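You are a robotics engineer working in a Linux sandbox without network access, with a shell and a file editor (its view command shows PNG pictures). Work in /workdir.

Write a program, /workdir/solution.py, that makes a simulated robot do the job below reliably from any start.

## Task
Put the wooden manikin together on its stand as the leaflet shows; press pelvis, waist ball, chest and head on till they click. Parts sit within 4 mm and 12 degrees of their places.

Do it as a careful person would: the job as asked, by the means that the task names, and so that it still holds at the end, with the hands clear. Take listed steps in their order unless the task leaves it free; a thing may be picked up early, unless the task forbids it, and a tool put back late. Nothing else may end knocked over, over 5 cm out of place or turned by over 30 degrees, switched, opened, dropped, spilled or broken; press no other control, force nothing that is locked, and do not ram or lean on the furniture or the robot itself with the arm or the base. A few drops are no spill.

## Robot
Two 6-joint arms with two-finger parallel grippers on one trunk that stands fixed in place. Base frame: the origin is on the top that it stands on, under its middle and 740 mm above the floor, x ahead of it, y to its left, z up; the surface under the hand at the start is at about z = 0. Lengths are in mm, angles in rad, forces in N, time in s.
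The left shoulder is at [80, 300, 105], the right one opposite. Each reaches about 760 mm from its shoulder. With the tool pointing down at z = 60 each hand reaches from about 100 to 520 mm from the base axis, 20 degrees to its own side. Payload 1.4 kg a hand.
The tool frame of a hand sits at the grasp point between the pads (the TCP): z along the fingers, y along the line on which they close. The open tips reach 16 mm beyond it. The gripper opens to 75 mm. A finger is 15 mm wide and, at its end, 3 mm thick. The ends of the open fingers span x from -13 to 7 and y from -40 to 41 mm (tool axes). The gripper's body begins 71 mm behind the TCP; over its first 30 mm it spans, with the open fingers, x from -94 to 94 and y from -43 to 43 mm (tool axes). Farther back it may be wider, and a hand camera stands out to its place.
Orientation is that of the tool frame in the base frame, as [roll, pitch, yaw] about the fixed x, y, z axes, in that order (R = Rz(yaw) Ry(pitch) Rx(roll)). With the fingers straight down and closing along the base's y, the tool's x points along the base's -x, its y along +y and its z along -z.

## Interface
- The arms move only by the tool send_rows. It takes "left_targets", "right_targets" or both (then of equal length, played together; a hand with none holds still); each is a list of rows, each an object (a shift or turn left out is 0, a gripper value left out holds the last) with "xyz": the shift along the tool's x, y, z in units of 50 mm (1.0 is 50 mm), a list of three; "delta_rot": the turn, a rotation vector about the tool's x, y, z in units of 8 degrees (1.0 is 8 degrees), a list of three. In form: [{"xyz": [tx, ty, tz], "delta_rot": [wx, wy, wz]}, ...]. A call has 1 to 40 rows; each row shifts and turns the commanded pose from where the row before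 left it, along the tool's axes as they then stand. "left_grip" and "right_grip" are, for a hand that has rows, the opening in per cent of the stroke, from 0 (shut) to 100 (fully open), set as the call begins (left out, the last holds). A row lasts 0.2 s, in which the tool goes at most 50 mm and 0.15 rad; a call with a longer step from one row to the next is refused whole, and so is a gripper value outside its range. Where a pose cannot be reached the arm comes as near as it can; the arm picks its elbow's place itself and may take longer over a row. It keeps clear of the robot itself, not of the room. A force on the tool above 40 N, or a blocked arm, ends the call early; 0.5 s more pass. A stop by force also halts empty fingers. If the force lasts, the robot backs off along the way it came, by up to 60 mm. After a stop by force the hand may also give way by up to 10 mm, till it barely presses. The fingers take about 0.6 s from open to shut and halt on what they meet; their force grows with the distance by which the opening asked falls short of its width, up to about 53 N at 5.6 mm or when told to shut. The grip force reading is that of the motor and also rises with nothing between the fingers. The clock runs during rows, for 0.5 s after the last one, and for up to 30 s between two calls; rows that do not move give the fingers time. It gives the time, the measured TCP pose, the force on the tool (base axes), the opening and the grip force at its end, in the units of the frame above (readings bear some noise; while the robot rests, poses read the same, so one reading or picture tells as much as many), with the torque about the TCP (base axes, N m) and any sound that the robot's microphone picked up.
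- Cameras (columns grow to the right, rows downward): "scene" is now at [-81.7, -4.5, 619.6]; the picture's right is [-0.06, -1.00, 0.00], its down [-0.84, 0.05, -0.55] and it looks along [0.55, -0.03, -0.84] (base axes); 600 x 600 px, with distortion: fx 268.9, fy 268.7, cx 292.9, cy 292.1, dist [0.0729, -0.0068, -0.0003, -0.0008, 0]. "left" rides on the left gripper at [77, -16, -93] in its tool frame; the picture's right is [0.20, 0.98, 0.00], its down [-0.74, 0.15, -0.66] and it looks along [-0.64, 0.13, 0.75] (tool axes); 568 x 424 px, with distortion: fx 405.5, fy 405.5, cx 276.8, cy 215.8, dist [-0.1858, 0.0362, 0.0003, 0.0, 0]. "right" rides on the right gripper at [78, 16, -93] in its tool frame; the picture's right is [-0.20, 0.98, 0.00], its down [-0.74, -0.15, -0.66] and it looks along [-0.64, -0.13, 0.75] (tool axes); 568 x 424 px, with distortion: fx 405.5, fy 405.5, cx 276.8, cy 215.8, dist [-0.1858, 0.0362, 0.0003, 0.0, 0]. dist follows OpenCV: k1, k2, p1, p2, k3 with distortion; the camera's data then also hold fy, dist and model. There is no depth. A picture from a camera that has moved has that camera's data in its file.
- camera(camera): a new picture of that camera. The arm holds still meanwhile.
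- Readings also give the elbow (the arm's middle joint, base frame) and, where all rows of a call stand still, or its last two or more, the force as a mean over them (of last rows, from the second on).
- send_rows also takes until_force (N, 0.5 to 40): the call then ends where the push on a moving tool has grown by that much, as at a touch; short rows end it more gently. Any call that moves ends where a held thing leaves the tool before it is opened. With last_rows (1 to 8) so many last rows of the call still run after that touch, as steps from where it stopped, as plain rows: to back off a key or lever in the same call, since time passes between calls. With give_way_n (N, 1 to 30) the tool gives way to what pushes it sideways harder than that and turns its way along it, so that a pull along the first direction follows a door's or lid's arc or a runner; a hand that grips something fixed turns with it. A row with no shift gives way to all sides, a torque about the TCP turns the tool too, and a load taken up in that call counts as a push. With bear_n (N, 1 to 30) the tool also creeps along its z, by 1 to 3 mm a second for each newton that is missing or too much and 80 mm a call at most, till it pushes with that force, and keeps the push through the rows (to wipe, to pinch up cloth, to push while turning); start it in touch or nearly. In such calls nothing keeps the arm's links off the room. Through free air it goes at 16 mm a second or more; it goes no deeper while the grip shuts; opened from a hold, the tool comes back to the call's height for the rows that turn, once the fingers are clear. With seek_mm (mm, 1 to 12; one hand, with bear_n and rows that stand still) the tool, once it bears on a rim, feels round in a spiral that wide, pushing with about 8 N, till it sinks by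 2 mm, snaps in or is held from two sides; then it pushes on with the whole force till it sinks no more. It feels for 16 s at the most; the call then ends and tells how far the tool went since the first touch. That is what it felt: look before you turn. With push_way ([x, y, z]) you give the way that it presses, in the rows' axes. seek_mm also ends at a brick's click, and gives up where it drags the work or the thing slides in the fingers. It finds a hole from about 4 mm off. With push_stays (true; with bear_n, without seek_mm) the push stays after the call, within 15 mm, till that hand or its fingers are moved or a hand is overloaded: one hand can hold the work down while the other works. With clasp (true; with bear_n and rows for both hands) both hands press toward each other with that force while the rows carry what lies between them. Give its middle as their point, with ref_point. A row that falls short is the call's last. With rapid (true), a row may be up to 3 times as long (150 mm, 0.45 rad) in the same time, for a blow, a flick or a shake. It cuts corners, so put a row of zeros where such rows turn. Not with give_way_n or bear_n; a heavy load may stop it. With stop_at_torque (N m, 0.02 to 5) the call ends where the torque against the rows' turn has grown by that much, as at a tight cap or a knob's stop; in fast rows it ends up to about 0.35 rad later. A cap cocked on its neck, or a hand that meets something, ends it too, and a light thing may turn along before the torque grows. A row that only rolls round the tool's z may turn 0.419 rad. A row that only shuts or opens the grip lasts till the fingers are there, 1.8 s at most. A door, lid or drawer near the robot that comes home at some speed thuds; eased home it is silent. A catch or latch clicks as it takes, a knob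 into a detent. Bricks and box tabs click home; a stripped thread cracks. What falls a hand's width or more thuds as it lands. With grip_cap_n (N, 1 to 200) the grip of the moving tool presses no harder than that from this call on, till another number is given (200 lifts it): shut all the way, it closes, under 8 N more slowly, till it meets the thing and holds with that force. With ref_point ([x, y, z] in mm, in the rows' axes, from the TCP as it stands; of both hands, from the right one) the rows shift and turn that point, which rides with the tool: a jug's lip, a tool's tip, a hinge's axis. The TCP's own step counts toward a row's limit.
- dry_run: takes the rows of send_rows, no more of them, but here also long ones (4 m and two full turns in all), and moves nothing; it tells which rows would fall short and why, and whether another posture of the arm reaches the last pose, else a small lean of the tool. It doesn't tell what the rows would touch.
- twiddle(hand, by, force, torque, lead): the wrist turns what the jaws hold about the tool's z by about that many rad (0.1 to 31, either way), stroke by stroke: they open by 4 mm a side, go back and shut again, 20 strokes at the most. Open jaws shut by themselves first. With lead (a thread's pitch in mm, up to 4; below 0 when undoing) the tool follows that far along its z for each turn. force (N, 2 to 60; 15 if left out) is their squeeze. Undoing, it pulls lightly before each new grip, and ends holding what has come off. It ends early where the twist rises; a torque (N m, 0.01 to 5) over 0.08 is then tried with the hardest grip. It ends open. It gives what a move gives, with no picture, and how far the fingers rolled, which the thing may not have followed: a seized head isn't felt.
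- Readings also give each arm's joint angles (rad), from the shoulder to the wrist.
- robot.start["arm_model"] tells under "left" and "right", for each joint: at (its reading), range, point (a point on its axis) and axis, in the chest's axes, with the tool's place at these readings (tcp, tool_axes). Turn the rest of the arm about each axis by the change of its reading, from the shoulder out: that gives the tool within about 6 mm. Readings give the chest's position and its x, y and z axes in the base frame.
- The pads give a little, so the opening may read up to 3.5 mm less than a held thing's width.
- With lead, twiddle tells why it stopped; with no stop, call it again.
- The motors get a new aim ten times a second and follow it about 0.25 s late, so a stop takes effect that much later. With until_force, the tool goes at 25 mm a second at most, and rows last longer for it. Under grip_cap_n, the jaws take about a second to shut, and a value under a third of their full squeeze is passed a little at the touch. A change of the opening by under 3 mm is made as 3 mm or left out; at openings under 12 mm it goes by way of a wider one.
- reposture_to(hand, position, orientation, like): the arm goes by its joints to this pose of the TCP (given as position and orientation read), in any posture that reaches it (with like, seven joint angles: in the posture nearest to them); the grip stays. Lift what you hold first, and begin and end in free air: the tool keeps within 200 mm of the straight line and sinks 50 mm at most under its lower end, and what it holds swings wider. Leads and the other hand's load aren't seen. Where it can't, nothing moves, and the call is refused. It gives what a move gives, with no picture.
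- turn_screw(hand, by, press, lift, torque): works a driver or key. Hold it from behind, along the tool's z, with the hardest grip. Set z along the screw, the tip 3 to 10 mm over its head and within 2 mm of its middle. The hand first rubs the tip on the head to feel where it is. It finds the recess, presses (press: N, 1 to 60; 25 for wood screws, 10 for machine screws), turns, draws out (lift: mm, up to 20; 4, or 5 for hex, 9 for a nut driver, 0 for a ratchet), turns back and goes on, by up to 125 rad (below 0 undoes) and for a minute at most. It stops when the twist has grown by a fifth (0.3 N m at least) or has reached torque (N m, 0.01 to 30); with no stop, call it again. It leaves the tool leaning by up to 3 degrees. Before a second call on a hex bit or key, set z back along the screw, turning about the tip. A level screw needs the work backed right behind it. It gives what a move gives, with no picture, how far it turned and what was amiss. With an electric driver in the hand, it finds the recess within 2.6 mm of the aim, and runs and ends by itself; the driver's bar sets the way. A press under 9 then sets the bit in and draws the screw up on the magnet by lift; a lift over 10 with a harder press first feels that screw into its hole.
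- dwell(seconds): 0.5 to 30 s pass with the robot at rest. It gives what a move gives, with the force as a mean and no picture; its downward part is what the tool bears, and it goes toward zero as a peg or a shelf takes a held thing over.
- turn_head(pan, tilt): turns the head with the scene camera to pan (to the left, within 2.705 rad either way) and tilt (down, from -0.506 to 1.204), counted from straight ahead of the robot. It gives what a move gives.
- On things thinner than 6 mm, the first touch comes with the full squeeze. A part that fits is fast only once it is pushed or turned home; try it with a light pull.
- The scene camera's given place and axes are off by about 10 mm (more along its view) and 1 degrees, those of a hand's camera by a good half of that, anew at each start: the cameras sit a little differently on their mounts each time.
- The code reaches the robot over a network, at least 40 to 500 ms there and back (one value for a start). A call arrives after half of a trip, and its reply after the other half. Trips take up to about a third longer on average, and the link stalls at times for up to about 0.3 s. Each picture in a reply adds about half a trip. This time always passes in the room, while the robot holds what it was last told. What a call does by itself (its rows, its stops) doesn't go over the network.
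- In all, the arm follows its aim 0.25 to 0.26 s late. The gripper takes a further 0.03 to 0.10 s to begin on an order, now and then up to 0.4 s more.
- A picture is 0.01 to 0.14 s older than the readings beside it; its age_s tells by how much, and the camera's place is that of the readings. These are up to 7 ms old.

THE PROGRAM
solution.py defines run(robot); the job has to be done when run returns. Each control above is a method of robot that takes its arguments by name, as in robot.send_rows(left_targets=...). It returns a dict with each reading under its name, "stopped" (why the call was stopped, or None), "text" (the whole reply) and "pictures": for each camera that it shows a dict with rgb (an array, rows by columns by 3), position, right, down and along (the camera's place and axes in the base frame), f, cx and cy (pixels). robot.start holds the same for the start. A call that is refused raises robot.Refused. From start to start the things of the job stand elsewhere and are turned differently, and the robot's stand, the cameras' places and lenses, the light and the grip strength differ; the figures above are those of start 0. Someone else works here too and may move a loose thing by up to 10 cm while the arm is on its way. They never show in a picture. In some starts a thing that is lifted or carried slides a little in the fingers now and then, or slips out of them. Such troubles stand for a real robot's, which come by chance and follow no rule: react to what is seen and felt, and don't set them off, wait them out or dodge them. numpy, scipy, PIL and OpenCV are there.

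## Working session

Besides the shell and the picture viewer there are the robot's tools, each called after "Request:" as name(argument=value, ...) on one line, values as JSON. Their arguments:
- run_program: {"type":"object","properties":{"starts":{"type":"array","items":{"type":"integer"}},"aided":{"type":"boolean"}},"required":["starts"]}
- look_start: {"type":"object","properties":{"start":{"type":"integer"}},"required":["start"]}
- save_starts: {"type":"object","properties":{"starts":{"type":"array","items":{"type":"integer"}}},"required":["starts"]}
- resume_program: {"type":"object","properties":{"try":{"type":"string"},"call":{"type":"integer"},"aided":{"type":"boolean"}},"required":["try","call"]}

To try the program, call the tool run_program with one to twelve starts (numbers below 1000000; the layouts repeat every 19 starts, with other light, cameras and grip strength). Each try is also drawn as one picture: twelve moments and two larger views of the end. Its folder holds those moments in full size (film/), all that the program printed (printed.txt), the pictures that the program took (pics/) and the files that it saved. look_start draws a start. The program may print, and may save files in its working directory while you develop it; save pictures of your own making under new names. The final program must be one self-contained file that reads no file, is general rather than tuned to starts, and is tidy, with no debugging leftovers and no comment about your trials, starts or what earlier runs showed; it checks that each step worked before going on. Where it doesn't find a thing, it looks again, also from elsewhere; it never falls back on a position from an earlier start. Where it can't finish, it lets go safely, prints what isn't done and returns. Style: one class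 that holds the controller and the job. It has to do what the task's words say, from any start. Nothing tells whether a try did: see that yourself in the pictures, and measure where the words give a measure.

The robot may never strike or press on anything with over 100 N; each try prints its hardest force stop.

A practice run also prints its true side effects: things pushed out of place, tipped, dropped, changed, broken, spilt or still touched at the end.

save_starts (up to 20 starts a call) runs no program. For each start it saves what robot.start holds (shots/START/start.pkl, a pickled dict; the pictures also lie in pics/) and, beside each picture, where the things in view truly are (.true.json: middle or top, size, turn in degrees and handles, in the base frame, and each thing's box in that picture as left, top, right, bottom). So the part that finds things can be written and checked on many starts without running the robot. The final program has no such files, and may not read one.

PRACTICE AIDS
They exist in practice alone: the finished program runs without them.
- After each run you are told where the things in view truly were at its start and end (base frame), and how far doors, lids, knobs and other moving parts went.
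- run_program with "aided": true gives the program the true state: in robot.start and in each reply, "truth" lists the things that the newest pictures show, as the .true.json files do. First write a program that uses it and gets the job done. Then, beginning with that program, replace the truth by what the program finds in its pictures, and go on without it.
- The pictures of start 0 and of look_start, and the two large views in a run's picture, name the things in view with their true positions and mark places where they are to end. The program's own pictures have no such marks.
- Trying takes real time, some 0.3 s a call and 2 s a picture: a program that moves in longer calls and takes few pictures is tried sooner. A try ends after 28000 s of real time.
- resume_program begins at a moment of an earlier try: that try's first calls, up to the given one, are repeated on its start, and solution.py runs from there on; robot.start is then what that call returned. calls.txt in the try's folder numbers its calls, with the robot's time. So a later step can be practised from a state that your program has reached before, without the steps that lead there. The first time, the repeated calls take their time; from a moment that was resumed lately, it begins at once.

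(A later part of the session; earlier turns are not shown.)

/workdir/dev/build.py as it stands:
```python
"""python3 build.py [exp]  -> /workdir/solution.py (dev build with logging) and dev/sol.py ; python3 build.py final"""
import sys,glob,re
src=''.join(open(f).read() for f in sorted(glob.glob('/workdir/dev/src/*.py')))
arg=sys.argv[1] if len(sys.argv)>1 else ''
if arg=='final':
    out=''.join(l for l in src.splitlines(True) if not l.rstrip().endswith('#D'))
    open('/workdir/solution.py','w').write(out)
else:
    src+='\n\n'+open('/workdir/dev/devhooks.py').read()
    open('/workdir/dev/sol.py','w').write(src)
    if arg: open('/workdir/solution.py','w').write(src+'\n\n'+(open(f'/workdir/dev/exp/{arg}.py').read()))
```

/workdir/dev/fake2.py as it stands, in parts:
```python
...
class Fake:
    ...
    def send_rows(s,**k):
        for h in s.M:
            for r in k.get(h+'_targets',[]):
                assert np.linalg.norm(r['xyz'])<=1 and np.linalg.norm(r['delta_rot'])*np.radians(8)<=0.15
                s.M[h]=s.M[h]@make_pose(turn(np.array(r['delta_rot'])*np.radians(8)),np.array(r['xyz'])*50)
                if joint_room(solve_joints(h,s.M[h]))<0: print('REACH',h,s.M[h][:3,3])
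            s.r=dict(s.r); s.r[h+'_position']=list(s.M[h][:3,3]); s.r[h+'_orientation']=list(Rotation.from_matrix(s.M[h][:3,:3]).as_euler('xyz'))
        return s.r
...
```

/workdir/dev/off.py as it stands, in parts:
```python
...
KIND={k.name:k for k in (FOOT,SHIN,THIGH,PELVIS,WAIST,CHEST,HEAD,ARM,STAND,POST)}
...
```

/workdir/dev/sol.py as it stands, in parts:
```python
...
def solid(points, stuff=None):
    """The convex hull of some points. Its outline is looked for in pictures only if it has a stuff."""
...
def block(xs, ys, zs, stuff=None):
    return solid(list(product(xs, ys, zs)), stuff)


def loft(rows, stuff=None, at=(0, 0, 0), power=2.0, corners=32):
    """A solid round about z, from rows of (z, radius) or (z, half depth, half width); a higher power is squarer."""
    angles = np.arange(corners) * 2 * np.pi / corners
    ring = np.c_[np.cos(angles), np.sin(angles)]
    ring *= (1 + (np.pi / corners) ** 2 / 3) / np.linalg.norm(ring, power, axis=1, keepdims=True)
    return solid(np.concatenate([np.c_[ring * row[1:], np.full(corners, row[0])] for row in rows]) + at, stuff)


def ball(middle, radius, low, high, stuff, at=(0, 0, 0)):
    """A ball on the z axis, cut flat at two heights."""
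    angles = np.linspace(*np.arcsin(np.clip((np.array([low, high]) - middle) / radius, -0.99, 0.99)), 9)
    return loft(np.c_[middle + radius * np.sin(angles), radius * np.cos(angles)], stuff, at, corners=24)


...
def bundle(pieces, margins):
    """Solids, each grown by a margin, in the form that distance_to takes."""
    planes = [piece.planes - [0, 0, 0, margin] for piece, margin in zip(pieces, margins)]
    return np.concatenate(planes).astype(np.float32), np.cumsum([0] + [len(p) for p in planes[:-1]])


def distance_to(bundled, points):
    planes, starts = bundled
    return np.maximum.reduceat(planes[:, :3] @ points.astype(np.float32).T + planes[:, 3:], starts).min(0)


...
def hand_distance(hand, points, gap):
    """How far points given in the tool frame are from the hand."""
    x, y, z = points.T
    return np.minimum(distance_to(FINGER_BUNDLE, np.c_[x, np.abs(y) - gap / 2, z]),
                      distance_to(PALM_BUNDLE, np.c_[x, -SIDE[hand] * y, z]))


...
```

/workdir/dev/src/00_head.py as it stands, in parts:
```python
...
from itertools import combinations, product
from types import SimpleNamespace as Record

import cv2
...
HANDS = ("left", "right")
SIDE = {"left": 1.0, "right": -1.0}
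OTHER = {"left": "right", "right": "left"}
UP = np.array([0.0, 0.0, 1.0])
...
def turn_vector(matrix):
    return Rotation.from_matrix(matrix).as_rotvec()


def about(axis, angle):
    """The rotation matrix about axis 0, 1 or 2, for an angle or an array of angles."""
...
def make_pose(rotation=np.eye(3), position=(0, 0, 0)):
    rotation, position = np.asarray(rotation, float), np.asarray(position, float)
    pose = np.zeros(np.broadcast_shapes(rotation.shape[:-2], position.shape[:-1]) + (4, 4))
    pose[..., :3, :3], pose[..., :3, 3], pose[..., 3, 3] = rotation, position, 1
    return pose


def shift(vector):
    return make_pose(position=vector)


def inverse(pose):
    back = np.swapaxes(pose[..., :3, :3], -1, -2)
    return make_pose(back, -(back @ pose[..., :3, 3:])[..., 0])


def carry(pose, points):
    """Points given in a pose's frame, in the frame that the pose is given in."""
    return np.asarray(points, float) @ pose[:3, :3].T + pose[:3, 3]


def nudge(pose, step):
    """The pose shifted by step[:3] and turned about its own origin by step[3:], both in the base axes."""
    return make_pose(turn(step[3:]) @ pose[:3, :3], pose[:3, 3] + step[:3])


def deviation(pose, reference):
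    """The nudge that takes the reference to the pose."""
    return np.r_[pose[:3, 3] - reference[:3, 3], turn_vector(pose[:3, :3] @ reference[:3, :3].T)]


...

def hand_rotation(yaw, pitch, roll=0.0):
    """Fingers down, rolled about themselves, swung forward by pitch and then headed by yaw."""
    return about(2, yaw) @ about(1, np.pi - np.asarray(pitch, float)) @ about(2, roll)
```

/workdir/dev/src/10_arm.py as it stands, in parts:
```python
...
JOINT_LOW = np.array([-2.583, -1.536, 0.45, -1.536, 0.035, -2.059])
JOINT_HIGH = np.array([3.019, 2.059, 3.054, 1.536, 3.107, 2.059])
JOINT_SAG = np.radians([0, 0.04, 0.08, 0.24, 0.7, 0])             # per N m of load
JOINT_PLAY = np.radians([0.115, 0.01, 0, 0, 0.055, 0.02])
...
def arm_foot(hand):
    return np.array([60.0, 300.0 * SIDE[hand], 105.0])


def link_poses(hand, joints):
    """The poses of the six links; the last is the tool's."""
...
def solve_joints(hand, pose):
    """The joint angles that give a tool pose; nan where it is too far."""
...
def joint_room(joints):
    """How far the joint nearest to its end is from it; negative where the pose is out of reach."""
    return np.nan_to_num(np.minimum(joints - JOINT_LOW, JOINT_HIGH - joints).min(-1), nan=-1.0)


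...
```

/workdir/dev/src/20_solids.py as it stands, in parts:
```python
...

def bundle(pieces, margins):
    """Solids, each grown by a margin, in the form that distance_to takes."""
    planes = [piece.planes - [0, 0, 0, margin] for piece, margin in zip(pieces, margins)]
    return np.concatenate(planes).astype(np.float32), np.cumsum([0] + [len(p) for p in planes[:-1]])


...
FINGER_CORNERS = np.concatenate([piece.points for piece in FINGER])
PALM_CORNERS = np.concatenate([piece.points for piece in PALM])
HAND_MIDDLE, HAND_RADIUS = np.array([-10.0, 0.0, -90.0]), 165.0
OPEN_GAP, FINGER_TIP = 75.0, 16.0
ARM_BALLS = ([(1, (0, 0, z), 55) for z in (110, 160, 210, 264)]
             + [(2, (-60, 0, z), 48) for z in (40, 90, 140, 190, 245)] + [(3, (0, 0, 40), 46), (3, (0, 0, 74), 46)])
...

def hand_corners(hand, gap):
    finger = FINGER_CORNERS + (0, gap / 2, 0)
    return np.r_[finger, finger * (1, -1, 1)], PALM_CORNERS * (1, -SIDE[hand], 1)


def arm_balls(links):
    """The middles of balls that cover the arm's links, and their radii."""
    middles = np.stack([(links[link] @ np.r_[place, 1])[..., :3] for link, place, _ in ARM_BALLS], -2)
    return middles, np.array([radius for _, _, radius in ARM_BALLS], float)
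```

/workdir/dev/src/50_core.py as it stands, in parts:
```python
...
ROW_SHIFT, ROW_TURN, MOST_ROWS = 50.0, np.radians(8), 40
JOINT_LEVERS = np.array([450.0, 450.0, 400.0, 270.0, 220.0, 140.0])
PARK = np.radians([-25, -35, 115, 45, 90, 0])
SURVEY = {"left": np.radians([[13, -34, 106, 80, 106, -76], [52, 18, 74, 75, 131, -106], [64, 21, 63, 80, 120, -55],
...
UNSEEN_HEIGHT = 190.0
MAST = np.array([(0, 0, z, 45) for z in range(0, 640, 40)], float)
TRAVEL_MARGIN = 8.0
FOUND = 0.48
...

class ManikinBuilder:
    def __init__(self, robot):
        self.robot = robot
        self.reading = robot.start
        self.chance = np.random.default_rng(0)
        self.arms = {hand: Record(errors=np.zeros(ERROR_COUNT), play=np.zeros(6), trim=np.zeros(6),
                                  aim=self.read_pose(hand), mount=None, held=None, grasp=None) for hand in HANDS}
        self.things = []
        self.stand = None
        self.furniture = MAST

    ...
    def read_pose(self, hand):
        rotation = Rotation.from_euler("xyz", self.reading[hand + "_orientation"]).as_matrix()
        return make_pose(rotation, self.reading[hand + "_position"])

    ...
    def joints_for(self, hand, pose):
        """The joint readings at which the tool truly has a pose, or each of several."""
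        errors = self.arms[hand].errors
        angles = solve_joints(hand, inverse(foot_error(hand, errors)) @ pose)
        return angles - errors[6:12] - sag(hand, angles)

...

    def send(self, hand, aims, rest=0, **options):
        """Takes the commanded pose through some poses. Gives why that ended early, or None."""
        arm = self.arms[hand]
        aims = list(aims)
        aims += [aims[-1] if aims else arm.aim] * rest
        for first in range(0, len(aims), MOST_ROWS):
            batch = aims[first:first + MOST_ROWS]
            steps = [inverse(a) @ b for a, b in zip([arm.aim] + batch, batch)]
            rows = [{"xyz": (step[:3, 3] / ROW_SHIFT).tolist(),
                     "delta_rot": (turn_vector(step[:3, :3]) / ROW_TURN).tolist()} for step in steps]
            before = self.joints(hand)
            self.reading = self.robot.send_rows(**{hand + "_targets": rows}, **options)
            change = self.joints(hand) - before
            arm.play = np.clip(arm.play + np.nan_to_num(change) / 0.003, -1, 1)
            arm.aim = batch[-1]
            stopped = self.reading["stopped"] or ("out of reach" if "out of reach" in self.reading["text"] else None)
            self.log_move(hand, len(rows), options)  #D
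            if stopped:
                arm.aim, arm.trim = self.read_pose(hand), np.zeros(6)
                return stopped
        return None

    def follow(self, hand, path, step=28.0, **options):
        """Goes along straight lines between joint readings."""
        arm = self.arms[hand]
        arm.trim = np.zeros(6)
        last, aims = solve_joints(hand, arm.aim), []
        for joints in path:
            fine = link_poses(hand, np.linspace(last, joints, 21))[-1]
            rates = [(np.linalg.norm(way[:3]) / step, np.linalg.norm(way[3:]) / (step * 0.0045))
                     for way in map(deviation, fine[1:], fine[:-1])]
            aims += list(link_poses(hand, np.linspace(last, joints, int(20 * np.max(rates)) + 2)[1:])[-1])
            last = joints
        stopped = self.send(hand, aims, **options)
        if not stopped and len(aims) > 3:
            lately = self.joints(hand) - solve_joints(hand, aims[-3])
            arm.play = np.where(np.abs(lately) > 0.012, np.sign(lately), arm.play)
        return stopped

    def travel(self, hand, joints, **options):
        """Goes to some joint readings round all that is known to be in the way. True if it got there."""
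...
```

```bash
cd /workdir/dev; cp -r src /workdir/tmp/src_bak1; cat > src/25_kinds.py <<'E'


# ---------------------------------------------------------------- the kit

BOARD_HALF, BOARD_TOP = np.array([250.0, 310.0]), 9.0
# The leaflet's face lies at x = foot + lean * z from the board's middle.
LEAFLET_FOOT, LEAFLET_LEAN, LEAFLET_HALF, LEAFLET_TOP = 43.0, 0.73, 212.0, 280.0
LEG_SPREAD, ARM_SPREAD, PEG_LENGTH = 19.0, 22.0, 10.8


def wood(heights, *radii, **options):
    return loft(np.column_stack([heights, *radii]), "wood", **options)


def peg(base, radius=2.28, length=PEG_LENGTH):
    return loft([(base + 0.05, radius), (base + length - 1, radius), (base + length, radius - 0.7)], "steel", corners=16)


def square(middle, half, heights, stuff):
    return block((-half, half), (middle - half, middle + half), heights, stuff)


def sole():
    arc = np.linspace(0, np.pi / 2, 7)
    return solid([(way * (end - radius + (radius - bevel) * np.cos(a)), side * (9.3 - radius + (radius - bevel) * np.sin(a)), z)
                  for z, bevel in ((0, 0.7), (0.7, 0), (9.4, 0), (10.1, 0.7))
                  for way, end, radius in ((-1, 33.4, 8.1), (1, 11.8, 5.5)) for side in (1, -1) for a in arc], "wood")


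def arm_pieces():
    at = (0, 25, 0)
    limb = [wood([-5.5, -21.4, -37.2, -53], [7.3, 8.3, 7.4, 5.7], at=at, corners=20), ball(-56, 6.4, -60, -52, "wood", at),
            wood([-59, -72.3, -85.7, -99], [5.8, 6.8, 5.2, 4.2], at=at, corners=20),
            wood([-98, -107.2, -116.5, -122.3], [4.9, 7.6, 6.4, 2.7], [3.8, 4.2, 3.6, 1.5], at=at, corners=20)]
    return [block((-5.4, 5.4), (-3, 22), (0, 7.5), "wood"), ball(-0.5, 9.3, -10, 9, "wood", at),
            *(solid(piece.points - np.outer(piece.points[:, 2], (0, 0.053, 0)), "wood") for piece in limb)]


def make_grasps(points, lines):
    """Tool poses round lines of (place, heading, width, worth) along which the fingers may close on a thing."""
    rows = []
    for (place, heading, width, worth), angle, (depth, hold) in product(
            lines, np.radians(np.arange(0, 360, 6)), ((1, 0.0), (5, -0.1), (8, -0.5), (11, -1.2))):
        pose = make_pose(about(2, np.radians(heading)) @ about(1, angle), place) @ shift(UP * -depth)
        if all(hand_distance(hand, carry(inverse(pose), points), width + 1).min() > 0 for hand in HANDS):
            rows.append((pose, width, worth + hold))
    return Record(**dict(zip(("poses", "widths", "worth"), map(np.array, zip(*rows)))))


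def make_kind(name, pieces, height, symmetry=1, rests=(), lines=(), clicks=False):
    """A kind of thing. Its symmetry about z is 1, 2 or 0 for round; its rests are (axis, degrees) from upright."""
    points = np.concatenate([piece.points for piece in pieces])
    low, high = points.min(0), points.max(0)
    grid = np.stack(np.meshgrid(*map(np.arange, low + 1, high, [4] * 3)), -1).reshape(-1, 3)
    wooden = [piece for piece in pieces if piece.stuff == "wood"]
    fine, spins = skin(pieces, 4), symmetry or 30
    return Record(name=name, pieces=pieces, height=height, symmetry=symmetry, clicks=clicks, points=points,
                  middle=(low + high) / 2, radius=np.linalg.norm(points - (low + high) / 2, axis=1).max(),
                  rests=[about(axis, np.radians(degrees)) for axis, degrees in rests],
                  spins=make_pose(about(2, np.arange(spins) * 2 * np.pi / spins)),
                  wooden=np.array([piece.stuff == "wood" for piece in pieces]),
                  core=grid[distance_to(bundle(wooden, [0] * len(wooden)), grid) < 0] if wooden else None,
                  skin=fine, rough_skin=skin(pieces, 9), grasps=make_grasps(fine, lines))


FOOT = make_kind("foot", [sole(), ball(15.6, 7.7, 10.1, 20.1, "wood"), peg(20.1, 2.2)], 20.1,
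                 rests=[(0, 0), (0, 90), (0, -90), (1, 90), (1, -150)],
                 lines=[((x, 0, z), heading, 18.6, 1.2 - 0.2 * (z - 6) - 0.02 * abs(x + 12))
                        for x in (-21, -12, 0) for z in (6, 9, 12) for heading in (0, 180)]
                 + [((0, 0, 15.6), heading, 15.4, -1.0) for heading in range(0, 360, 15)])
SHIN = make_kind("shin", [wood(np.linspace(0, 47.5, 7), [6.4, 7.3, 8.45, 9.45, 10.35, 10.2, 8.7]),
                          ball(52.6, 8.7, 47.5, 58.1, "wood"), peg(58.1)], 58.1, 0,
                 rests=[(1, 0), (1, 84)], lines=[((0, 0, 35), 0, 20.8, 0)])
THIGH = make_kind("thigh", [wood(np.linspace(0, 52, 7), [7.75, 9.5, 10.7, 11.9, 13.05, 13.0, 11.0]),
                            ball(55.3, 10.4, 52, 62.1, "wood"), peg(62.1)], 62.1, 0,
                  rests=[(1, 0), (1, 82)], lines=[((0, 0, 39), 0, 26.2, 0)])
PELVIS = make_kind("pelvis", [wood([0, 3.1, 8.4, 15, 21.8, 27.4, 31.1], [14.3, 17.7, 19.1, 18.9, 17.6, 14.7, 11.7],
                                   [25.7, 28.7, 30.7, 30.7, 28.5, 24, 19.4], power=2.75, corners=48),
                              peg(31.1, length=9.9)], 31.1, 2, clicks=True,
                   rests=[(1, 0), (1, 25), (1, 90), (1, 140)],
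                   lines=[((0, 0, z), heading, width, worth - 0.1 * (z - 11))
                          for z in (11, 15) for heading, width, worth in ((90, 38.2, 0), (0, 61.4, -0.5))])
WAIST = make_kind("waist ball", [ball(11.4, 15, 0, 22.2, "wood"), peg(22.2)], 22.2, 0, clicks=True,
                  rests=[(1, 0), (1, 70), (1, 125)], lines=[((0, 0, 11.4), 0, 30, 0), ((0, 0, 14.5), 0, 30, -0.4)])
CHEST = make_kind("chest", [wood([0, 8.8, 17.6, 27, 36.3, 44.6, 51.9], [12, 15, 16.7, 18.5, 19.2, 19.4, 17.8],
                                 [19.1, 23.5, 26.2, 29.1, 30.3, 31.3, 28.9], power=2.75, corners=48),
                            peg(51.9, 1.2, 11.1),
                            *(square(y, 3.1, (51.9, 52), "hole") for y in (ARM_SPREAD, -ARM_SPREAD))], 51.9, 2, clicks=True,
                  rests=[(1, 0), (1, 85), (1, 145), (0, 75)],
                  lines=[((0, 0, 39), 90, 38.8, 0), ((0, 0, 42), 0, 62.6, -0.3)])
HEAD = make_kind("head", [wood([9.9, 15.6, 21.3, 27.8, 34.3, 40.4, 45, 48], [8.1, 11.6, 13.8, 15.4, 15.8, 14.6, 11.4, 6.4]),
                          wood([0, 10.9], [7.6, 7.6], corners=24)], 48, 0, clicks=True,
                 rests=[(1, 0), (1, 77), (1, 100)], lines=[((0, 0, 32.5), 0, 31.6, 0)])
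ARM = make_kind("arm", arm_pieces(), 9, rests=[(1, 90), (1, -90)],
                lines=[((0, y, z), heading, width, worth - 0.6 * abs(np.cos(np.radians(heading))))
                       for y, z, width, worth in ((25, -0.5, 18.6, 0), (26.1, -21, 16.6, -0.3))
                       for heading in range(0, 360, 15)])
STAND = make_kind("stand", [loft([(0, 59.8), (13.9, 59.8), (17.8, 55.9)], "black", corners=72),
                            loft([(17.8, 1.85), (168.6, 1.85)], "steel", corners=12),
                            *(square(y, 2.8, (17.8, 25.8), "steel") for y in (LEG_SPREAD, -LEG_SPREAD))], 17.8, 2)
POST = make_kind("post", [square(0, 7.8, (0, 134), "wood")], 134)
LOOSE_KINDS = (FOOT, FOOT, SHIN, SHIN, THIGH, THIGH, PELVIS, WAIST, CHEST, HEAD)


def make_thing(kind, pose=None):
    return Record(kind=kind, pose=pose, support=0.0, seen=0)


def expect(thing, spreads, pose=None):
    """Says where the next fit expects a thing, with the spreads of its place (x and y, z) and turn (tilt, yaw)."""
    flat, height, tilt, yaw = spreads
    thing.pose = thing.prior = thing.pose if pose is None else pose
    thing.firmness = np.diag(np.array([flat, flat, height, tilt, tilt, yaw], float) ** -2)
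    return thing


def middle_of(thing):
    return carry(thing.pose, thing.kind.middle)
E
python3 - <<'E'
import re
p='/workdir/dev/src/00_head.py'; s=open(p).read()
s=s.replace('''from types import SimpleNamespace as Record
''','''from types import SimpleNamespace as Record
''')
open(p,'w').write(s)
E
python3 build.py; python3 - <<'E'
import time;t=time.time()
import sys; sys.path.insert(0,'/workdir/dev')
from off import *
print(time.time()-t)
for k in KIND.values(): print(k.name,len(k.skin),len(k.rough_skin),len(getattr(k.grasps,'poses',[])))
E
```

```text
6.1896045207977295
foot 232 46 3290
shin 321 61 240
thigh 429 68 240
pelvis 624 112 960
waist ball 252 52 480
chest 841 161 480
head 395 75 240
arm 534 122 3162
stand 1950 413 0
post 585 130 0
```

```bash
cd /workdir/dev; python3 - <<'E'
p='/workdir/dev/src/20_solids.py'; s=open(p).read()
a=s.index('HAND_MIDDLE, HAND_RADIUS'); b=s.index('ARM_BALLS =')
s=s[:a]+'''HAND_MIDDLE, HAND_HALF = np.array([[-7.0], [0.0], [-95.0]]), np.array([[115.0], [68.0], [112.0]])
OPEN_GAP, AMPLE_ROOM = 75.0, 12.0
'''+s[b:]
a=s.index('def hand_corners'); b=s.index('def arm_balls')
s=s[:a]+'''def hand_room(hand, tool, gap, balls):
    """How far the hand is from some rows of (x, y, z, radius), as long as that is not ample."""
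    local = tool[:3, :3].T @ (balls[:, :3] - tool[:3, 3]).T
    near = (np.abs(local - HAND_MIDDLE) - HAND_HALF).max(0) < balls[:, 3] + AMPLE_ROOM
    return (hand_distance(hand, local[:, near].T, gap) - balls[near, 3]).min(initial=AMPLE_ROOM)


def hand_corners(hand, tools, gaps):
    """The corners of the fingers and those of the rest of the hand, for each tool pose."""
    finger = FINGER_CORNERS + np.multiply.outer(gaps, [(0, 0.5, 0)])
    return (carry(tools, np.concatenate([finger, finger * (1, -1, 1)], -2)),
            carry(tools, PALM_CORNERS * (1, -SIDE[hand], 1)))


'''+s[b:]
open(p,'w').write(s)

p='/workdir/dev/src/00_head.py'; s=open(p).read()
s=s.replace('''    return np.asarray(points, float) @ pose[:3, :3].T + pose[:3, 3]
''','''    origin = pose[:3, 3] if pose.ndim == 2 else pose[..., None, :3, 3]
    return np.asarray(points, float) @ np.swapaxes(pose[..., :3, :3], -1, -2) + origin
''')
s=s.replace('''def hand_rotation(yaw, pitch, roll=0.0):
    """Fingers down, rolled about themselves, swung forward by pitch and then headed by yaw."""
    return about(2, yaw) @ about(1, np.pi - np.asarray(pitch, float)) @ about(2, roll)
''','''def heading_of(pose):
    return np.arctan2(pose[1, 0], pose[0, 0])
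''')
open(p,'w').write(s)

p='/workdir/dev/src/50_core.py'; s=open(p).read()
a=s.index('    def send(')
s=s[:a]+'''    def send(self, hand, aims, rest=0, **options):
        """Takes the commanded pose through some poses. A move that is cut short is a setback."""
        arm = self.arms[hand]
        aims = list(aims)
        aims += [aims[-1] if aims else arm.aim] * rest
        for first in range(0, len(aims), MOST_ROWS):
            batch = aims[first:first + MOST_ROWS]
            steps = [inverse(a) @ b for a, b in zip([arm.aim] + batch, batch)]
            rows = [{"xyz": (step[:3, 3] / ROW_SHIFT).tolist(),
                     "delta_rot": (turn_vector(step[:3, :3]) / ROW_TURN).tolist()} for step in steps]
            before = self.joints(hand)
            self.reading = self.robot.send_rows(**{hand + "_targets": rows}, **options)
            arm.play = np.clip(arm.play + np.nan_to_num(self.joints(hand) - before) / 0.003, -1, 1)
            arm.aim = batch[-1]
            self.log_move(hand, len(rows), options)  #D
            if self.reading["stopped"] or "out of reach" in self.reading["text"]:
                arm.aim, arm.trim = self.read_pose(hand), np.zeros(6)
                raise Setback(f"the {hand} arm stopped: {self.reading['stopped'] or 'out of reach'}")

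    def grip(self, hand, gap, **options):
        """Opens the fingers to a gap, or shuts them."""
        self.send(hand, [], 1, **{hand + "_grip": 100 * min(gap / OPEN_GAP, 1.0)}, **options)

    def glide(self, hand, pose, step=10.0, rest=0):
        """Takes the tool straight to a pose."""
        arm = self.arms[hand]
        joints = self.joints_for(hand, pose)
        if joint_room(joints) < 0:
            raise Setback(f"the {hand} arm does not reach")
        way = deviation(nudge(link_poses(hand, joints)[-1], arm.trim), arm.aim)
        count = int(max(np.linalg.norm(way[:3]), 170 * np.linalg.norm(way[3:])) / step) + 1
        self.send(hand, [nudge(arm.aim, way * share) for share in np.arange(1, count + 1) / count], rest)

    def settle(self, hand, pose, within, step=10.0):
        """Glides to a pose and trims the command till the soft joints have truly got there."""
        for _ in range(4):
            self.glide(hand, pose, step, rest=1)
            miss = deviation(pose, self.tool(hand))
            if np.linalg.norm(miss * (1, 1, 0.4, 25, 25, 25)) < within:
                break
            self.arms[hand].trim = self.arms[hand].trim + np.clip(0.8 * miss, -MOST_TRIM, MOST_TRIM)

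    def follow(self, hand, path, step=28.0, rest=0):
        """Goes along straight lines between joint readings."""
        arm = self.arms[hand]
        arm.trim = np.zeros(6)
        last, aims = solve_joints(hand, arm.aim), []
        for joints in path:
            fine = link_poses(hand, np.linspace(last, joints, 21))[-1]
            rates = [(np.linalg.norm(way[:3]) / step, np.linalg.norm(way[3:]) / (step * 0.0045))
                     for way in map(deviation, fine[1:], fine[:-1])]
            aims += list(link_poses(hand, np.linspace(last, joints, int(20 * np.max(rates)) + 2)[1:])[-1])
            last = joints
        self.send(hand, aims, rest)
        if len(aims) > 3:
            lately = self.joints(hand) - solve_joints(hand, aims[-3])
            arm.play = np.where(np.abs(lately) > 0.012, np.sign(lately), arm.play)

    def travel(self, hand, joints, rest=0):
        """Goes to some joint readings round all that is in the way, the other arm going aside if need be."""
        path = self.find_path(hand, self.joints(hand), joints)
        aside = None if path else self.find_path(OTHER[hand], self.joints(OTHER[hand]), PARK)
        if aside:
            self.follow(OTHER[hand], aside)
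            path = self.find_path(hand, self.joints(hand), joints)
        if not path:
            raise Setback(f"the {hand} arm finds no clear way")
        self.follow(hand, path, rest=rest)

    # ------------------------------------------------------------ keeping clear

    def obstacles(self, *without):
        """The furniture and the things that no hand holds, as rows of (x, y, z, radius)."""
        without += tuple(arm.held for arm in self.arms.values())
        return np.concatenate([self.furniture] + [as_balls(carry(thing.pose, thing.kind.skin), 0.5) for thing in self.things
                                                  if thing.pose is not None and thing not in without])

    def arm_cover(self, hand, joints=None):
        """An arm with its load, as rows of (x, y, z, radius)."""
        links = self.links(hand, self.joints(hand) if joints is None else joints)
        middles, radii = arm_balls(links)
        corners = np.concatenate([*hand_corners(hand, links[-1], self.gap(hand)), carry(links[-1], self.load(hand))])
        return np.r_[np.c_[middles, radii + 15], [np.r_[arm_foot(hand) - UP * 30, 90]], as_balls(corners, 30)]

    def load(self, hand):
        """Points on what a hand holds, in the tool's frame."""
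        arm = self.arms[hand]
        return np.zeros((0, 3)) if arm.held is None else carry(arm.grasp, arm.held.kind.rough_skin)

    def floor(self, points, grow=4.0):
        """The height of what things rest on under each point, with the board taken as somewhat larger."""
        if self.stand is None:
            return np.full(points.shape[:-1], UNSEEN_HEIGHT)
        off_board = np.abs(points[..., :2] - self.board) - BOARD_HALF
        return np.where(np.maximum(off_board[..., 0], off_board[..., 1]) < grow, BOARD_TOP, 0.0)

    def headroom(self, hand, tools, gaps, load=np.zeros((0, 3))):
        """For each tool pose, how high hand and load are over the table."""
        fingers, palm = hand_corners(hand, tools, gaps)
        points = np.concatenate([fingers, palm - UP * 7, carry(tools, load)], -2)
        return (points[..., 2] - self.floor(points)).min(-1)

    def clearance(self, hand, joints, gaps, balls, load=np.zeros((0, 3))):
        """For each row of joint readings, how far arm, hand and load are from some balls."""
        links = self.links(hand, joints)
        room = np.array([hand_room(hand, tool, gap, balls) for tool, gap in zip(links[-1], np.broadcast_to(gaps, len(joints)))])
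        room = np.minimum(room, (inverse(links[0]) @ links[4])[:, 0, 3] - 50)
        middles, radii = arm_balls(links)
        coarse = balls[np.unique(np.round(balls[:, :3] / 16) @ (1, 1e3, 1e6), return_index=True)[1]]
        for middle, radius in zip(middles.transpose(1, 0, 2), radii):
            room = np.minimum(room, (cdist(middle, coarse[:, :3]) - coarse[:, 3]).min(1) - radius - 8)
        if len(load):
            distance, nearest = cKDTree(balls[:, :3]).query(carry(links[-1], load))
            room = np.minimum(room, (distance - balls[nearest, 3]).min(1))
        return room

    def find_path(self, hand, start, goal):
        """A list of joint readings that rises, crosses over the loose things and sinks to the goal, or None."""
        balls = np.r_[self.obstacles(), self.arm_cover(OTHER[hand])]
        gap, load = self.gap(hand), self.load(hand)

        def room(joints):
            return np.minimum(self.clearance(hand, joints, gap, balls, load),
                              self.headroom(hand, self.links(hand, joints)[-1], gap, load) - level)

        def is_free(a, b):
            line = np.linspace(a, b, int(joint_span(a, b) / 9) + 2)
            needed = np.minimum(TRAVEL_MARGIN, (margins + 0.1 * joint_span(line[:, None], ends)).min(1))
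            return all((room(line[k::4]) >= needed[k::4]).all() for k in range(min(4, len(line))))

        level, ends = 0.0, np.array([start, goal])
        margins, raised, heights = room(ends) - 1, [], []
        if margins[1] < -1:
            return None
        for end in ends:
            tool = self.links(hand, end)[-1]
            height = self.headroom(hand, tool, gap, load)
            for rise in np.linspace(max(CRUISING_HEIGHT - height, 0) if self.stand else 0, 0, 4):
                joints = self.joints_for(hand, shift(UP * rise) @ tool) if rise else end
                if not rise or joint_room(joints) > 0.05 and is_free(end, joints):
                    break
            raised.append(joints)
            heights.append(height + rise)
        level, ends = max(min(*heights, CRUISING_HEIGHT) - 30, 0), np.array(raised)
        margins = np.minimum(room(ends) - 1, TRAVEL_MARGIN)
        between = connect(*ends, is_free, self.chance)
        return between and [joints for joints, last in zip([*between, goal], [start, *between])
                            if joints is goal or joint_span(joints, last) > 1]
'''
s=s.replace('''JOINT_LEVERS = np.array([450.0, 450.0, 400.0, 270.0, 220.0, 140.0])
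''','')
s=s.replace('TRAVEL_MARGIN = 8.0','TRAVEL_MARGIN, CRUISING_HEIGHT = 8.0, 110.0\nMOST_TRIM = np.array([2.5] * 3 + [0.01] * 3)')
s=s.replace('''

class ManikinBuilder:''','''
Setback = RuntimeError


class ManikinBuilder:''')
s=s.replace('''        self.things = []
        self.stand = None
''','''        self.things, self.seats, self.stand = [], [], None
''')
open(p,'w').write(s)

p='/workdir/dev/src/10_arm.py'; s=open(p).read().rstrip('\n')+'\n'
s=s.replace('''JOINT_SAG =''','''JOINT_LEVERS = np.array([450.0, 450.0, 400.0, 270.0, 220.0, 140.0])
JOINT_SAG =''')
s+='''

def joint_span(a, b):
    """About how far the hand goes between two sets of joint angles."""
    return np.linalg.norm((a - b) * JOINT_LEVERS, axis=-1)


def connect(start, goal, is_free, chance):
    """Joint angles from start to goal with free straight lines between them, by a random tree from each; or None."""
    if is_free(start, goal):
        return [start, goal]
    trees = [[[start]], [[goal]]]
    for attempt in range(300):
        mine, theirs = trees[attempt % 2], trees[1 - attempt % 2]
        sample = mine[0][0] + (goal - start) * chance.uniform(-0.3, 0.3) * (attempt > 5)
        sample[1] -= chance.uniform(0.1, 0.6)
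        sample = np.clip(sample + chance.normal(0, min(0.01 * attempt, 0.5), 6), JOINT_LOW + 0.12, JOINT_HIGH - 0.12)
        branch = min(mine, key=lambda way: joint_span(way[-1], sample))
        if is_free(branch[-1], sample):
            mine.append(branch + [sample])
            for other in sorted(theirs, key=lambda way: joint_span(way[-1], sample))[:2]:
                if is_free(sample, other[-1]):
                    return (mine[-1] + other[::-1])[::-1 if attempt % 2 else 1]
    return None
'''
open(p,'w').write(s)
p='/workdir/dev/src/20_solids.py'; s=open(p).read()
s=s.replace('''def bundle(''','''def as_balls(points, radius):
    return np.c_[points, np.full(len(points), radius)]


def bundle(''')
open(p,'w').write(s)
E
grep -n "Record" src/00_head.py; python3 - <<'E'
from types import SimpleNamespace as R
import numpy as np
a=R(x=np.zeros(3));b=R(x=np.zeros(3))
try: print(a in (b,))
except Exception as e: print(e)
E
```

```text
7:from types import SimpleNamespace as Record
The truth value of an array with more than one element is ambiguous. Use a.any() or a.all()
```

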